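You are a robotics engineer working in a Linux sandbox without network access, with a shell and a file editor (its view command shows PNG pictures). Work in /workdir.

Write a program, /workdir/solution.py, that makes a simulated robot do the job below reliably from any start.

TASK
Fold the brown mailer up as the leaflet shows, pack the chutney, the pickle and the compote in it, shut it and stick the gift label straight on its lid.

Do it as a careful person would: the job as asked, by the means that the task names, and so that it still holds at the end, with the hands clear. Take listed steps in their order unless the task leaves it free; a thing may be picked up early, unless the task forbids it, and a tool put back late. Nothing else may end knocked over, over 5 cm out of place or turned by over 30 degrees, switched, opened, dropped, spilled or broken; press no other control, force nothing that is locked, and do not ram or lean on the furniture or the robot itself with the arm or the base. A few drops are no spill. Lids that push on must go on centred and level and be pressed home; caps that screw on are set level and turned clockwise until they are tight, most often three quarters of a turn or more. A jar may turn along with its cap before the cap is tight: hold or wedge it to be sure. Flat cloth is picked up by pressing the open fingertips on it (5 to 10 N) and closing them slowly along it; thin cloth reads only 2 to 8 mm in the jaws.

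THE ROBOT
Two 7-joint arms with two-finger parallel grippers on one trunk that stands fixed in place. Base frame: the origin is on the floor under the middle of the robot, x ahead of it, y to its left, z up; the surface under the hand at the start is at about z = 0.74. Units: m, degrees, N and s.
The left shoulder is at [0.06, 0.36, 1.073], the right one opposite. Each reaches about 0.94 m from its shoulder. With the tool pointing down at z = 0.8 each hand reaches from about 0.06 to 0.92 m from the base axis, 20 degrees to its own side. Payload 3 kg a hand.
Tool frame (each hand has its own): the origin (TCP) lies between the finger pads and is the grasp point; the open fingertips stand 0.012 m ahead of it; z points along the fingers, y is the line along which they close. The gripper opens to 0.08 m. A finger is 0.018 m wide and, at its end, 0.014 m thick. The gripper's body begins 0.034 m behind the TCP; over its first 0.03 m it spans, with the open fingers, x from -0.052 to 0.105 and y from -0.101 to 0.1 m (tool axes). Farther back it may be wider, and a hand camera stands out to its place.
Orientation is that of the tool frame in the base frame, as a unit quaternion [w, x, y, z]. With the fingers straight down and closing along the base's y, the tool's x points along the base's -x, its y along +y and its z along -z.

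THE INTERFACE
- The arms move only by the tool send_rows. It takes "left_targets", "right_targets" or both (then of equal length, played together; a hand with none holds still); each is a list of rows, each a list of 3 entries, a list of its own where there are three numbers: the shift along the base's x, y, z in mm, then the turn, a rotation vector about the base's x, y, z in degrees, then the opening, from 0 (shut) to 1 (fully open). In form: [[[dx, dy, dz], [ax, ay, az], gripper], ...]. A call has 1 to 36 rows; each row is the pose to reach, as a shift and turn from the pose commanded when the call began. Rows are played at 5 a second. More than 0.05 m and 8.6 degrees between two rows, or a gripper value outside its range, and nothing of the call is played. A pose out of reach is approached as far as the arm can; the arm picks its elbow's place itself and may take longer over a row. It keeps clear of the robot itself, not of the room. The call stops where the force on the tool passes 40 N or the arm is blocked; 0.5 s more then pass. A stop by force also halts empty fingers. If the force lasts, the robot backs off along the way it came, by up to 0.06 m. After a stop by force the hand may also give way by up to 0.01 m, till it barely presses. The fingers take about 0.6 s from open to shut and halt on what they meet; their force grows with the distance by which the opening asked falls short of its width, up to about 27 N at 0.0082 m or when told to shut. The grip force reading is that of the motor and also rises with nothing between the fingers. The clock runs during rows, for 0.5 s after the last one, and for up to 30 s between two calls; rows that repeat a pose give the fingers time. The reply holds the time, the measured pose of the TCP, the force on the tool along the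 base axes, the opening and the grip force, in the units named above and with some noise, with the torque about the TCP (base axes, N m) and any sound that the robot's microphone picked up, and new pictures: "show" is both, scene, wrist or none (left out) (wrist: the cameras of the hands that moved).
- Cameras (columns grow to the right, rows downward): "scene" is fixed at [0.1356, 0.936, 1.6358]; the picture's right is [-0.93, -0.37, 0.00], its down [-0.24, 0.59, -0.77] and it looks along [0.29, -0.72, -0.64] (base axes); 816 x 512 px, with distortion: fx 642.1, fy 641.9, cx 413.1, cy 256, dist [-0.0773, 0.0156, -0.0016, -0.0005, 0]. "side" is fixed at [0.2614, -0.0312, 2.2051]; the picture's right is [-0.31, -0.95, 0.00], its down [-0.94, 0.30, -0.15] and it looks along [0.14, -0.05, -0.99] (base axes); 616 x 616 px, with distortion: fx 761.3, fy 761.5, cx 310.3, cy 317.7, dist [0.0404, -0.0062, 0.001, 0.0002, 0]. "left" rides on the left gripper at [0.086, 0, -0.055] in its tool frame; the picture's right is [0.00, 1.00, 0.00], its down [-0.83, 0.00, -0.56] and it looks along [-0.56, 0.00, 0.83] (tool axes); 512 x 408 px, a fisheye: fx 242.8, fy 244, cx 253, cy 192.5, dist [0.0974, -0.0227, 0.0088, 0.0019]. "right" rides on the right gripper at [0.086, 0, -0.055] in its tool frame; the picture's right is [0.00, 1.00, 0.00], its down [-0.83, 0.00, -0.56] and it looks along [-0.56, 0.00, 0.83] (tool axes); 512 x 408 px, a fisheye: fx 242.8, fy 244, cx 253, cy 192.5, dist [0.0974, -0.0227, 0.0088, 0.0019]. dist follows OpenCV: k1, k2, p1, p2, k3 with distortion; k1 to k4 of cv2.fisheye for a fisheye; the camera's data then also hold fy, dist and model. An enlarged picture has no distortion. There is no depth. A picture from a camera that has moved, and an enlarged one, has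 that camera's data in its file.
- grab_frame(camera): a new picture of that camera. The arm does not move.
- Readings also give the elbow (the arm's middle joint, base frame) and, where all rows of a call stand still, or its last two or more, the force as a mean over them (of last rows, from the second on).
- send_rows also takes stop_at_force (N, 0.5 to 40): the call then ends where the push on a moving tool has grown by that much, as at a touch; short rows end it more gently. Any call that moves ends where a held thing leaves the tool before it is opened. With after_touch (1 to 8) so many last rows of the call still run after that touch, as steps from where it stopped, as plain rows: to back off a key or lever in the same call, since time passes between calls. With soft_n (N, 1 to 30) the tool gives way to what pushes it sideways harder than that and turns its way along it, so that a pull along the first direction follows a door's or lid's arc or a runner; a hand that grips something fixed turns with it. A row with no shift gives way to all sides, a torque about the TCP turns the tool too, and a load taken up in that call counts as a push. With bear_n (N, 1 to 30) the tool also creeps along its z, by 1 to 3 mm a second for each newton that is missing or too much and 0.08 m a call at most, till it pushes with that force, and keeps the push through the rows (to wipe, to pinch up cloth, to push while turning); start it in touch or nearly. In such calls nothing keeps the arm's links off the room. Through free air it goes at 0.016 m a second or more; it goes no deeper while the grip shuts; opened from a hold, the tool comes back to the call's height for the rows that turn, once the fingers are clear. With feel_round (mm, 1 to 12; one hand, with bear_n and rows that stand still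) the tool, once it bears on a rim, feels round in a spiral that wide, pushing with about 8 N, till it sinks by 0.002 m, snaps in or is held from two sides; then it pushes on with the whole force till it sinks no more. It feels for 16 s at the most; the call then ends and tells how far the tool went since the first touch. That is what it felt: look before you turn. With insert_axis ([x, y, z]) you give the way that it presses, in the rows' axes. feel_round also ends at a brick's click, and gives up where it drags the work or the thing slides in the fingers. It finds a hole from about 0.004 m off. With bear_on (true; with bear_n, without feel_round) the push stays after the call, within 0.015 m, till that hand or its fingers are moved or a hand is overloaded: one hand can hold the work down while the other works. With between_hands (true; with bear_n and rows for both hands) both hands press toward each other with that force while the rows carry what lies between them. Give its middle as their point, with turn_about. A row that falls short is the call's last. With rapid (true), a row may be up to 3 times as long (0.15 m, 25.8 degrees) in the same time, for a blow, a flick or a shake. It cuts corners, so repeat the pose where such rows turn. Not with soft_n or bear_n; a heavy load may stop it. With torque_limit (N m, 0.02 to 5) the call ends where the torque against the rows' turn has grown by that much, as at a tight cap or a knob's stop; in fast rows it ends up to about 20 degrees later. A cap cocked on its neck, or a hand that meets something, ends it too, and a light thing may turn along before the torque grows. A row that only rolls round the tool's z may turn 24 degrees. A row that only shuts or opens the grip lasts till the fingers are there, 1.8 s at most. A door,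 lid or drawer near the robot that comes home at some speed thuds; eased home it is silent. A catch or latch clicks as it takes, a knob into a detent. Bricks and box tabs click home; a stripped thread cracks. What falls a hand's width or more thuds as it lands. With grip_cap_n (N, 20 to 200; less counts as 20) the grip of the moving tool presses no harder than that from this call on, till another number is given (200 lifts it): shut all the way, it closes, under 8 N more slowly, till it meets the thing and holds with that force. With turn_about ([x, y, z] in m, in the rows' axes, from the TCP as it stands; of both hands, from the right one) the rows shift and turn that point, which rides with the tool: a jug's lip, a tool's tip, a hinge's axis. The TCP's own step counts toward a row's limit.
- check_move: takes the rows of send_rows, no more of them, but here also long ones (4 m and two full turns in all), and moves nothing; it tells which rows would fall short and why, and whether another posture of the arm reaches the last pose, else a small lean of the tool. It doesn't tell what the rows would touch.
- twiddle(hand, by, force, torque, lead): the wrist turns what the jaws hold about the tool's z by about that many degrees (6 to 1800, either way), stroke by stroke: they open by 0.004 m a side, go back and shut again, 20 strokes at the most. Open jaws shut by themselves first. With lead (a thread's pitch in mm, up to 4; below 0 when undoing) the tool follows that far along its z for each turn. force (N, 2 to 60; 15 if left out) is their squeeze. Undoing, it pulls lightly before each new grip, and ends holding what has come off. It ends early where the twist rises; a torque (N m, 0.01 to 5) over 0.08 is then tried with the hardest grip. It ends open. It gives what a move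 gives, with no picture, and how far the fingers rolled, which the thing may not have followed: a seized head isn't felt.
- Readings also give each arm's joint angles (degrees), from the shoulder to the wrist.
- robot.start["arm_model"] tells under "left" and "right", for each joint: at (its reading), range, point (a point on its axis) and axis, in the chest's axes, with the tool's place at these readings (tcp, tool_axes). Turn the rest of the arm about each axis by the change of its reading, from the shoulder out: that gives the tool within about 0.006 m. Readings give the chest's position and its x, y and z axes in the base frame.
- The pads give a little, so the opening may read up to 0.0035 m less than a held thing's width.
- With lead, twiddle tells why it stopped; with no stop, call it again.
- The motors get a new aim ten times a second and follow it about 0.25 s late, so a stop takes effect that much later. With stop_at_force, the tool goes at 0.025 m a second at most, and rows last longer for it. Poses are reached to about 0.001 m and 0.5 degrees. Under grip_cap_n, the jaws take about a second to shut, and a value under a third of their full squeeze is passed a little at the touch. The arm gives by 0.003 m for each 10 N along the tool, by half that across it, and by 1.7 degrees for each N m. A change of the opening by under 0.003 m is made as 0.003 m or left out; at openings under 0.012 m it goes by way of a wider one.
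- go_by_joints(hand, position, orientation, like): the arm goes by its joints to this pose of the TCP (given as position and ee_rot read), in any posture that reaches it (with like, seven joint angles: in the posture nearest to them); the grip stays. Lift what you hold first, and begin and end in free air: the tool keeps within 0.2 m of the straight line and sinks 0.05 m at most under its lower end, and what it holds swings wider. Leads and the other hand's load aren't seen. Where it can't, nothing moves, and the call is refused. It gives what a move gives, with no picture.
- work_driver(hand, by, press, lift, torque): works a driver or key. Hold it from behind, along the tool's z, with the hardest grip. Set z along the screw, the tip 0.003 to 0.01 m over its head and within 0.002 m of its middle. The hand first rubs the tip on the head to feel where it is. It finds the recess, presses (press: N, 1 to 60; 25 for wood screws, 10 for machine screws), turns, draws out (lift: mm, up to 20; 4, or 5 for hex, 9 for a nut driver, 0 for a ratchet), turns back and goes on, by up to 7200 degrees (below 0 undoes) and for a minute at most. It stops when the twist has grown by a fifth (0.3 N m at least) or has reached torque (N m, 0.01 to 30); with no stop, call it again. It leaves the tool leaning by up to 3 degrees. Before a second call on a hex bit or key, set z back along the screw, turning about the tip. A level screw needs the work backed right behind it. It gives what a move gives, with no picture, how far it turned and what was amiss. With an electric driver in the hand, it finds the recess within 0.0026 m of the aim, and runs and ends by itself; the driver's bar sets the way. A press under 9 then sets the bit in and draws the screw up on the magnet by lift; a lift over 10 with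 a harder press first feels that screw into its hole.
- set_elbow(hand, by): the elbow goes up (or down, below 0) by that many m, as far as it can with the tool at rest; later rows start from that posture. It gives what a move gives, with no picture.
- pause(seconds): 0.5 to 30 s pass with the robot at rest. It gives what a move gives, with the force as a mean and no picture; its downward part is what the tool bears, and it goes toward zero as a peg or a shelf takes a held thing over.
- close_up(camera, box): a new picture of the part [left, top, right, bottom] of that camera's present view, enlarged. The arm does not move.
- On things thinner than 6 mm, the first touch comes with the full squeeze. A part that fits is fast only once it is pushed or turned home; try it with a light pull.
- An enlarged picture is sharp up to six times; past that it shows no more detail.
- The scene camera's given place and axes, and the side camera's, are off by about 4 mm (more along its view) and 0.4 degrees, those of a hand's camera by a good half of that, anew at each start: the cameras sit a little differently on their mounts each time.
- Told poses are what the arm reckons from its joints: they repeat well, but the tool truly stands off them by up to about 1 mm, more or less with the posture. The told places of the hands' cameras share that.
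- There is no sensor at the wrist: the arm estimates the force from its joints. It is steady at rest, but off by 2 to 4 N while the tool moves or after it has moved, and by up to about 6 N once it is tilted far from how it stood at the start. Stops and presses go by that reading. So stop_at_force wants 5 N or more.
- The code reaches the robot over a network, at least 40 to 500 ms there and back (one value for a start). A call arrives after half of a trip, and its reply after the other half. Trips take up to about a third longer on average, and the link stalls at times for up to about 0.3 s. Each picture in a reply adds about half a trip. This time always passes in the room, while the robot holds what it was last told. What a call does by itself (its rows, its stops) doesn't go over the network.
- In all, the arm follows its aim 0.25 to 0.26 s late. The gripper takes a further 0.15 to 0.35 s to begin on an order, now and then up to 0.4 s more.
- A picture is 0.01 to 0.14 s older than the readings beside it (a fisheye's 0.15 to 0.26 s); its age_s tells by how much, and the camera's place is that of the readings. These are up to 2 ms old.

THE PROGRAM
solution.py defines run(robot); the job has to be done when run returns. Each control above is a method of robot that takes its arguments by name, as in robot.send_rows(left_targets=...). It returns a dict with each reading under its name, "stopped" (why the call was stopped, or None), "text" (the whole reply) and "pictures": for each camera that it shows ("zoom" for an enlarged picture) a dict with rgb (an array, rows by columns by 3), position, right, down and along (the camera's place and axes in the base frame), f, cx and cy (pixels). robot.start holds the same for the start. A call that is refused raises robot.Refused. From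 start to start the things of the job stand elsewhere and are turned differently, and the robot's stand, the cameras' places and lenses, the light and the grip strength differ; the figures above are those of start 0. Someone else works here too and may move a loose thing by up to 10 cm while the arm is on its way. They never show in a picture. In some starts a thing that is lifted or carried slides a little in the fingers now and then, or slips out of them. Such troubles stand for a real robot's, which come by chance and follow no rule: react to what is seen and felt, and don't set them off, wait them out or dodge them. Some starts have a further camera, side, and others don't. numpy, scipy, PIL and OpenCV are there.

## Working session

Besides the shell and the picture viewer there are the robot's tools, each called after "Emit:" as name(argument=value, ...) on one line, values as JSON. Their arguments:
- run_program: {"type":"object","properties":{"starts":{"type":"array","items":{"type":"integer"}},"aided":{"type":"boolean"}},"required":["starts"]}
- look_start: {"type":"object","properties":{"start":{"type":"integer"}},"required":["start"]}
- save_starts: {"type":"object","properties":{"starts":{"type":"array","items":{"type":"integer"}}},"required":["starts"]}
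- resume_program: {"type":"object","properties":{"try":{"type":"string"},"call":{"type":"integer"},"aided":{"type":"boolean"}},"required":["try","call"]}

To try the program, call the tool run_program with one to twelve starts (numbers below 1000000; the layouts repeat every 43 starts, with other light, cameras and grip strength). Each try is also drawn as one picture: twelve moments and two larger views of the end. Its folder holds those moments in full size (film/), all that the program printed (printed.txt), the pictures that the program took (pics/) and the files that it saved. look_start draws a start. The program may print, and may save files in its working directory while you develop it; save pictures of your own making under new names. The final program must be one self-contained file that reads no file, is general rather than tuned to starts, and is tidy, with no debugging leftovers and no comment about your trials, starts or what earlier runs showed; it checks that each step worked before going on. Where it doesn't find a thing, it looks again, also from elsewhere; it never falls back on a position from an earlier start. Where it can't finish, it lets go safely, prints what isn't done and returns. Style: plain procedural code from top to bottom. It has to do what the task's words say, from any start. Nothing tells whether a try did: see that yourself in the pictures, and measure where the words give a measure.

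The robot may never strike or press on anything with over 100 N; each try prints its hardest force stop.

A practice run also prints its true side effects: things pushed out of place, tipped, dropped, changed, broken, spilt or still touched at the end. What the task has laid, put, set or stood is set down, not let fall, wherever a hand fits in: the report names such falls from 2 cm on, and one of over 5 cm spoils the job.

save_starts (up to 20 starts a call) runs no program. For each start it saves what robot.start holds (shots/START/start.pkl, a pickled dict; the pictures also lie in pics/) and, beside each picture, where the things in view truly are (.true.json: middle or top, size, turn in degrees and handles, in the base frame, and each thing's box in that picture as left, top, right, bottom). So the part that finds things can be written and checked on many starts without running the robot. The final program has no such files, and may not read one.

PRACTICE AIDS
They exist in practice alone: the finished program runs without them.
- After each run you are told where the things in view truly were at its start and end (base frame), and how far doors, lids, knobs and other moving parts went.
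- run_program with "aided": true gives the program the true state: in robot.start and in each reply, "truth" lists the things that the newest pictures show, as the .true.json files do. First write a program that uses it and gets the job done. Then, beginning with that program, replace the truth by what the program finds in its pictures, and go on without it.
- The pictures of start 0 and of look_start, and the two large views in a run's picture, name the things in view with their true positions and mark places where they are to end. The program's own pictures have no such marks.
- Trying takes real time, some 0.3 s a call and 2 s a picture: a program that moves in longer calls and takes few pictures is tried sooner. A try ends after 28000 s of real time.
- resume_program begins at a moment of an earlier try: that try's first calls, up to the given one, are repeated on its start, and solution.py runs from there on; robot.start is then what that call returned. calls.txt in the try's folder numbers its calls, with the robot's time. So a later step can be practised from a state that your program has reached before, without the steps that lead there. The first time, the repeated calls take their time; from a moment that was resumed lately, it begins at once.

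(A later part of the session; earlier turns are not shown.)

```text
truly, parts that move: brown mailer right outer wall turns from 90 (shut) to 0 (open) degrees: 0 at the start, 0 to 0.2 on the way, -0 at the end; brown mailer right front ear turns from 90 (shut) to 0 (open) degrees: -0 at the start, -0 to 172 on the way, 71.4 at the end; brown mailer right wall top turns from 90 (shut) to 0 (open) degrees: 0 at the start, -0.2 to 0.5 on the way, 0.5 at the end; brown mailer front wall turns from 90 (shut) to 0 (open) degrees: 0 at the start, 0 to 90.9 on the way, 78.9 at the end; brown mailer right back ear turns from 90 (shut) to 0 (open) degrees: 0 at the start, 0 to 172 on the way, 70.9 at the end; brown mailer left lid wing turns from 90 (shut) to 0 (open) degrees: 0 at the start, -2.9 to 1.1 on the way, -1.4 at the end; brown mailer left back ear turns from 90 (shut) to 0 (open) degrees: 0 at the start, 0 to 172 on the way, 89.3 at the end; brown mailer back wall turns from 90 (shut) to 0 (open) degrees: -0 at the start, -0 to 92 on the way, 56.6 at the end
FAILED in fold_left RuntimeError('the left wall does not latch')

start 28: the program ran to its end; ended at 1024 s after 583 calls; force stops 3, the hardest at 48 N; side effects: none; picture: runs/098_start28/film.png
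truly, at the start (base frame, m): brown mailer middle [0.456, -0.024, 0.741], turned -116.0 degrees; chutney middle [0.666, 0.274, 0.762], turned 35.0 degrees; brown mailer inside top [0.459, -0.026, 0.743], turned -116.0 degrees; pickle middle [0.336, 0.211, 0.762], turned -85.0 degrees; compote middle [0.658, 0.132, 0.762], turned 133.0 degrees; gift label middle [0.673, -0.348, 0.815], turned -129.0 degrees; brown mailer left inner wall middle [0.551, 0.172, 0.741], turned to 0.0 degrees (shut 90.0, open 0.0); brown mailer left wall top middle [0.535, 0.138, 0.741], turned to 0.0 degrees (shut 90.0, open 0.0); brown mailer left front ear middle [0.425, 0.14, 0.741], turned to -0.0 degrees (shut 90.0, open 0.0); brown mailer left outer wall middle [0.518, 0.104, 0.741], turned to 0.0 degrees (shut 90.0, open 0.0); brown mailer right back ear middle [0.487, -0.189, 0.741], turned to 0.0 degrees (shut 90.0, open 0.0); brown mailer right lid wing middle [0.583, -0.223, 0.741], turned to 0.0 degrees (shut 90.0, open 0.0); brown mailer left back ear middle [0.604, 0.053, 0.741], turned to 0.0 degrees (shut 90.0, open 0.0); brown mailer back wall middle [0.547, -0.069, 0.741], turned to -0.0 degrees (shut 90.0, open 0.0); brown mailer lid middle [0.636, -0.112, 0.741], turned to -0.0 degrees (shut 90.0, open 0.0); brown mailer right outer wall middle [0.393, -0.153, 0.741], turned to 0.0 degrees (shut 90.0, open 0.0)
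truly, at the end (base frame, m): gift label middle [0.47, -0.032, 0.81], turned -91.0 degrees; brown mailer lid middle [0.464, -0.013, 0.808], turned to 91.5 degrees (shut 90.0, open 0.0); brown mailer back wall middle [0.529, -0.013, 0.776], turned to 90.6 degrees (shut 90.0, open 0.0); brown mailer right wall top middle [0.462, -0.118, 0.811], turned to 86.3 degrees (shut 90.0, open 0.0); brown mailer left wall top middle [0.464, 0.092, 0.811], turned to 87.2 degrees (shut 90.0, open 0.0); brown mailer left lid wing middle [0.465, 0.083, 0.782], turned to 93.3 degrees (shut 90.0, open 0.0); brown mailer right lid wing middle [0.463, -0.11, 0.782], turned to 89.2 degrees (shut 90.0, open 0.0); brown mailer tuck flap middle [0.4, -0.012, 0.775], turned to 88.1 degrees (shut 90.0, open 0.0); brown mailer front wall middle [0.396, -0.012, 0.776], turned to 89.4 degrees (shut 90.0, open 0.0); brown mailer right inner wall middle [0.462, -0.114, 0.777], turned to 93.1 degrees (shut 90.0, open 0.0); brown mailer left inner wall middle [0.464, 0.089, 0.777], turned to 92.2 degrees (shut 90.0, open 0.0); brown mailer right outer wall middle [0.462, -0.121, 0.776], turned to 89.6 degrees (shut 90.0, open 0.0); brown mailer left outer wall middle [0.464, 0.096, 0.776], turned to 89.6 degrees (shut 90.0, open 0.0); brown mailer right front ear middle [0.426, -0.118, 0.775], turned to 89.6 degrees (shut 90.0, open 0.0); brown mailer left front ear middle [0.427, 0.093, 0.775], turned to 89.6 degrees (shut 90.0, open 0.0); label feeder middle [0.694, -0.365, 0.777], turned -130.0 degrees
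truly, parts that move: brown mailer left inner wall turns from 90 (shut) to 0 (open) degrees: 0 at the start, -0.1 to 140.4 on the way, 92.2 at the end; brown mailer left wall top turns from 90 (shut) to 0 (open) degrees: 0 at the start, -0.4 to 89 on the way, 87.2 at the end; brown mailer left front ear turns from 90 (shut) to 0 (open) degrees: -0 at the start, -0 to 172 on the way, 89.6 at the end; brown mailer left outer wall turns from 90 (shut) to 0 (open) degrees: 0 at the start, 0 to 90.5 on the way, 89.6 at the end; brown mailer right back ear turns from 90 (shut) to 0 (open) degrees: 0 at the start, 0 to 172 on the way, 89.6 at the end; brown mailer right lid wing turns from 90 (shut) to 0 (open) degrees: 0 at the start, -1.9 to 172 on the way, 89.2 at the end; brown mailer left back ear turns from 90 (shut) to 0 (open) degrees: 0 at the start, 0 to 172 on the way, 89.6 at the end; brown mailer back wall turns from 90 (shut) to 0 (open) degrees: -0 at the start, -0 to 92 on the way, 90.6 at the end
DONE
```

```bash
cd /workdir; ls; wc -l src/*.py
```

```text
__pycache__
counter.txt
dev
mk.sh
pics
runs
shots
solution.py
src
src_bak12
start0
tools
view
  119 src/dbg.py
   75 src/p0_base.py
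   68 src/p1_model.py
  155 src/p2_vision.py
   58 src/p2b_things.py
  268 src/p3_robot.py
  156 src/p4_place.py
  147 src/p5_clear.py
  302 src/p6_fold.py
  190 src/p7_pack.py
  122 src/p8_label.py
   16 src/p9_run.py
   14 src/x_drag.py
   21 src/x_label.py
   12 src/x_latch.py
   16 src/x_scan.py
   18 src/x_survey.py
 1757 total
```

```bash
cd /workdir; cat src/p6_fold.py
```

```text
# ---------------------------------------------------------------- folding the tray

def finger_pose(hand, x, y, z, opening, lean=0, finger=1):
    """Put the inner face of the outer (1) or inner (-1) fingertip at a point; y and lean count outward."""
    side = SIDE[hand]
    return pose_at((x, side * y, z), rx(-side * lean) @ DOWN, opening, (0, finger * side * opening / 2, 12))


def underside(angle, length):
    """A point on the underside of a raised flap, outward and upward from its crease."""
    return vec(0, 1.5) + length * along(angle) + 1.5 * along(angle - 90)


def hold_flat(hand):
    """Keep the blank pressed down with both open fingertips; they are set anew if it has moved."""
    side = SIDE[hand]
    y, lean = (160, 18) if S['folds'][hand + ' inner'] > 10 else (215, 12)
    for _ in range(4):
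        pose = pose_at((0, side * y, 3), rx(-side * lean) @ rz(-90 * side) @ DOWN, 80)
        if np.linalg.norm(S[hand][0] - pose[0]) < 13:
            press_down(hand, 26)
            return
        hover(OTHER[hand], finger_pose(OTHER[hand], 0, 200, 135, 80, finger=0))
        hover(hand, pose)
        move(hand, shifted(pose, (0, 0, 7)))
        touch_down(hand, pose, 26)
        observe([OTHER[hand]])
    raise RuntimeError('the blank could not be held down')


def lift_flap(hand, x, crease, length, bite):
    """Raise a flat flap by friction: a pad pushes on its edge and carries that up along its arc."""
    def pad(out, up, lean=3.5):
        return finger_pose(hand, x, crease + out, up, 80, lean)

    hover(hand, pad(length + 8, 7))
    move(hand, pad(length + 8, 7))
    if move(hand, pad(length + 6, 0.2), pad(length - bite, 0.2), speed=25):
        arc = [pad(*((length - bite) * along(angle) + (0, 0.2))) for angle in range(6, 67, 6)]
        move(hand, *arc, pad(*(length * along(66) + 6)), pad(length + 6, length * sin(66), 10))


def bend_flap(hand, x, crease, length, farthest, last_lean, last_opening):
    """Get a finger behind a raised flap and lay the flap over, so that it stays bent."""
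    def pad(point, lean=20, opening=80):
        return finger_pose(hand, x, crease + point[0], point[1], opening, lean)

    def over(angle):
        return pad(underside(angle, np.interp(angle, (70, 110), (length - 12, 50))),
                   np.interp(angle, (70, 130), (20, last_lean)), np.interp(angle, (90, 130), (80, last_opening)))

    hover(hand, pad((length + 10, 9)))
    move(hand, pad((length + 10, 9)))
    scoop = [pad(underside(angle, length) - np.interp(angle, (20, 65), (17, 12)) * along(70))
             for angle in np.arange(20, 66, 7.5)]
    if move(hand, *scoop, *map(over, [*range(75, farthest - 8, 10), farthest - 6, farthest - 3, farthest]), dwell=1):
        move(hand, *map(over, range(farthest - 10, 70, -12)), pad((40, 60)))


def inspect(hand, x, y, **expected):
    """Look down on the mailer from above a point; the folds named should have come to these angles."""
    hover(hand, finger_pose(hand, x, y, 135, 80, finger=0))
    S['folds'].update(expected)
    observe([hand], *expected)


def crease_flaps(hand):
    """Stand this side's ears up and start its inner wall, while the other hand holds the blank."""
    for name, x, crease, length, enough in ((hand + ' back ear', 92, 105, 62, 80),
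                                            (hand + ' front ear', -92, 105, 62, 80),
                                            (hand + ' inner', 0, 184.5, 66, 18)):
        for attempt in range(6):
            hold_flat(OTHER[hand])
            if S['folds'][name] < 18:
                lift_flap(hand, x, crease, length, 4 + attempt % 3)
                inspect(hand, max(x, -40), crease + 40, **{name: 29})
            else:
                bend_flap(hand, x, crease, length, 176, 12, 30)
                inspect(hand, max(x, -40), crease + 60, **{name: 91})
            if S['folds'][name] > enough:
                break
        else:
            raise RuntimeError(f'the {name} flap could not be creased')


def ear_pose(hand, way, wall, lean, opening, away=0):
    """Pinch pose on an upright ear of the back (way 1) or front (-1) wall, which is raised by `wall`."""
    out, up = vec(66.5, 1.5) + 50 * along(wall) + 42 * along(wall + 90) + away * along(90 - lean)
    return pose_at((way * out, SIDE[hand] * 105, up), ry(way * lean) @ DOWN, opening, (0, 0, 0))


def raise_wall(hand, name, lean, sweep, keep=False):
    """Pinch the wall's ear and turn with it. Unless told to keep it, ease it back and let go."""
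    way, start = (1 if name == 'back' else -1), S['folds'][name]

    def pinch(wall, opening=0, away=0):
        return ear_pose(hand, way, wall, lean - (wall - start), opening, away)

    hover(hand, pinch(start, 40, 35))
    move(hand, pinch(start, 40, 35), pinch(start, 40))
    set_jaws(hand, 0, 4)
    raised = gap(hand) > 1.2 and move(hand, *map(pinch, np.linspace(start, start + sweep, 9)[1:]))
    if raised and keep:
        return True
    if raised:
        move(hand, *map(pinch, np.linspace(start + sweep, 0.565 * (start + sweep) - 6, 5)[1:]))
    set_jaws(hand, 40, 2)
    move(hand, (S[hand][0] - 45 * S[hand][1][:, 2], S[hand][1], 40))
    return False


def crease_front_wall():
    """Bend the front wall up in strokes till it stays high enough for a finger to drag it."""
    for _ in range(5):
        hold_flat('left')
        start = S['folds']['front']
        sweep = min(87 - start, 64)
        raise_wall('right', 'front', sweep - 52, sweep)
        inspect('right', -40, 175, front=0.565 * (start + sweep) - 9)
        if S['folds']['front'] > 33:
            return
    raise RuntimeError('the front wall could not be creased')


def stand_back_wall():
    """Raise the back wall in strokes, as the hand can turn only so far; the last one keeps hold."""
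    for _ in range(6):
        hold_flat('right')
        start = S['folds']['back']
        if start < 22:
            raise_wall('left', 'back', 50 + start / 8, 56)
        elif raise_wall('left', 'back', 56, 95 - start, keep=True):
            S['folds']['back'] = 91
            return
        hover('left', finger_pose('left', 20, 280, 135, 80, finger=0))
        S['folds']['back'] = 0.565 * (start + 52) - 12
        observe(HANDS, 'back')
    raise RuntimeError('the back wall could not be raised')


def prong_pose(x, z, opening=55):
    """The right hand's fingers lie across the right ears; (x, z) is the front finger's lower inner edge."""
    return pose_at((x, -105, z), rx(78) @ rz(-90) @ DOWN, opening, (-9.5, -opening / 2, 3))


def front_ear_top(wall):
    """Where a finger lying on the front ear's upper corner touches it."""
    def edge(part):
        out, up = (64 - 13.5 * part) * along(wall) + (37.5 + 24.5 * part) * along(wall + 90)
        return vec(-66.5 - out, 1.5 + up)

    return edge(0.32) if wall < 61 else edge(0) + (9, 0)


def hold_both_walls():
    """Drag the front wall up by its ear with one finger; the other finger lands on the back ear."""
    inspect('right', -40, 200, front=S['folds']['front'])
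    start = S['folds']['front']
    above = prong_pose(*front_ear_top(start) + (0, 25))
    go_by_joints('right', shifted(above, (0, -70, 110)), 10)
    move('right', shifted(above, (0, 0, 30)), above)
    move('right', prong_pose(*front_ear_top(start) - (0, 5.5)), speed=30)
    move('right', *(prong_pose(*front_ear_top(wall) - (0, 5.5)) for wall in np.linspace(start, 90, 9)[1:]), speed=60)
    move('right', prong_pose(*front_ear_top(90) + (5, -6.5), 47), dwell=3)
    set_jaws('left', 40)
    move('left', shifted(S['left'], (0, 0, 35)), pose_at((-5, 125, 120), DOWN, 40))
    inspect('left', -20, 270, front=91, back=91)
    if min(S['folds']['front'], S['folds']['back']) < 85:
        raise RuntimeError('the front and back walls do not stay up')


def side_wall_point(outer, inner, length):
    """A point on the inner wall, given the directions of the outer and the inner wall."""
    return (vec(108.5, 1.5) + 69 * along(outer) + 7 * along(outer + 0.13 * (inner - outer))
            + length * along(inner))


def raise_side_wall(hand):
    """Pinch the upright inner wall and carry it up, which creases the outer wall."""
    def pinch(outer, opening=0):
        lean = np.interp(outer, (0, 40), (4, -10))
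        return finger_pose(hand, 0, *side_wall_point(outer, 90 - lean, 44), opening, lean, 0)

    hover(hand, pinch(0, 50))
    move(hand, pinch(0, 50))
    set_jaws(hand, 0, 4)
    if gap(hand) > 1.2:
        move(hand, *map(pinch, [*np.linspace(0, 88, 8)[1:], 75, 60, 45]))
    set_jaws(hand, 50, 2)


def roll_in(hand):
    """With one finger behind the inner wall and one on the ridge, roll the wall over the ears."""
    def behind(outer, inner, length):
        return side_wall_point(outer, inner, length) + 1.5 * along(inner - 90)

    def claw(outer, inner, length):
        point = behind(outer, inner, length)
        span = vec(108.5, 0) + underside(outer, 73) - point
        lean = max(0, np.degrees(np.arcsin(10 / np.linalg.norm(span)) - np.arctan2(span[1], span[0])))
        return finger_pose(hand, 0, *point, span @ along(-lean), lean, -1)

    ready = finger_pose(hand, 0, 195, 100, 66, 40, -1)
    hover(hand, ready)
    return (move(hand, ready, *(finger_pose(hand, 0, *behind(44, inner, 50), 66, 40, -1)
                                for inner in (100, 115, 130, 146)), claw(48, 148, 48), dwell=2)
            and move(hand, claw(65, 158, 48), claw(80, 170, 48), claw(88, 185, 48))
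            and move(hand, claw(90, 205, 46), claw(90, 225, 46), claw(90, 243, 50), speed=60))


def latch(hand):
    """Draw the tabs toward their slots step by step with a finger; after each step the palm bears on the ridge.

    Too hard a pull jams the wall against the ears, so the finger eases off again in the end.
    """
    def astride(y, z, opening):
        return finger_pose(hand, 0, y, z, opening, finger=0)

    def clicks_home(opening):
        move(hand, astride(116, 22, S[hand][2]), *[astride(116, 22, opening)] * 4, astride(116, 18, opening), speed=12)
        command('pause', seconds=6)
        return S['clicks'] > 1

    S['clicks'] = 0
    for _ in range(3):
        move(hand, astride(99, 34, 22), astride(100, 34, 18), astride(101, 34, 14), speed=15, dwell=3)
        felt = SIDE[hand] * tip_of(hand)[1] + gap(hand) / 2
        S['place'][1] += SIDE[hand] * (felt - 109.2)  # the outer finger lies on the outer wall
        set_jaws(hand, 60, 2)
        move(hand, astride(124, 33, 60), astride(124, 28, 60), astride(120, 24, 54), astride(116, 22, 46),
             astride(116, 22, 40), astride(116, 22, 36), speed=25, dwell=2)
        latched = any(map(clicks_home, (31, 27, 23, 19, 15, 23, 28)))
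        if latched:
            move(hand, astride(116, 18, gap(hand) + 3), astride(116, 16, gap(hand) + 3), speed=8)
            command('pause', seconds=4)
        move(hand, astride(SIDE[hand] * tip_of(hand)[1], 34, 44), dwell=2)
        if latched:
            rise(hand, 80)
            return
    raise RuntimeError(f'the {hand} wall does not latch')


def fold_side(hand):
    """Crease the side's inner and outer wall, roll them over the ears and latch them."""
    outer, ridge, inner = (hand + ' ' + name for name in ('outer', 'ridge', 'inner'))
    for _ in range(7):
        if S['folds'][outer] <= 30 and S['folds'][inner] <= 50:
            bend_flap(hand, 0, 184.5, 66, 150, 25, 80)
            inspect(hand, -20, 270, **{inner: 72})
        elif S['folds'][outer] <= 30:
            raise_side_wall(hand)
            S['folds'][inner] = 55
            inspect(hand, -20, 270, **{outer: 37})
        elif roll_in(hand):
            latch(hand)
            S['locked'] += [outer, ridge, inner, hand + ' front ear', hand + ' back ear', 'front', 'back']
            S['folds'].update(dict.fromkeys(S['locked'], 90))
            inspect(hand, -20, 270)
            return
        else:
            S['folds'].update({ridge: 6, inner: 72})
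            inspect(hand, -20, 270, **{outer: 50})
    raise RuntimeError(f'the {hand} wall could not be rolled in')


def hold_left_ridge():
    def palm(y, z):
        return pose_at((0, y, z), rx(-12) @ DOWN, 80, (0, -30, -35))

    go_by_joints('left', palm(200, 200), 35, palm(107, 80))
    move('left', palm(107, 180), palm(107, 82))
    move('left', palm(114, 76), speed=25)
    touch_down('left', palm(114, 72), 14)


def crease_blank():
    for hand in HANDS:
        crease_flaps(hand)
    crease_front_wall()


def stand_walls():
    stand_back_wall()
    hold_both_walls()


def fold_left():
    fold_side('left')
    move('right', shifted(S['right'], (0, 0, 15), 60), shifted(S['right'], (0, -70, 130), 60))
    go_by_joints('right', finger_pose('right', -20, 270, 170, 80, finger=0),
                 later=finger_pose('right', 0, *side_wall_point(88, 100, 44), 0, -10, 0))
    observe(['right'])


def fold_right():
    hold_left_ridge()
    observe(['right'])
    fold_side('right')
    move('left', shifted(S['left'], (0, -7, 12)))
    inspect('left', -20, 270)
```

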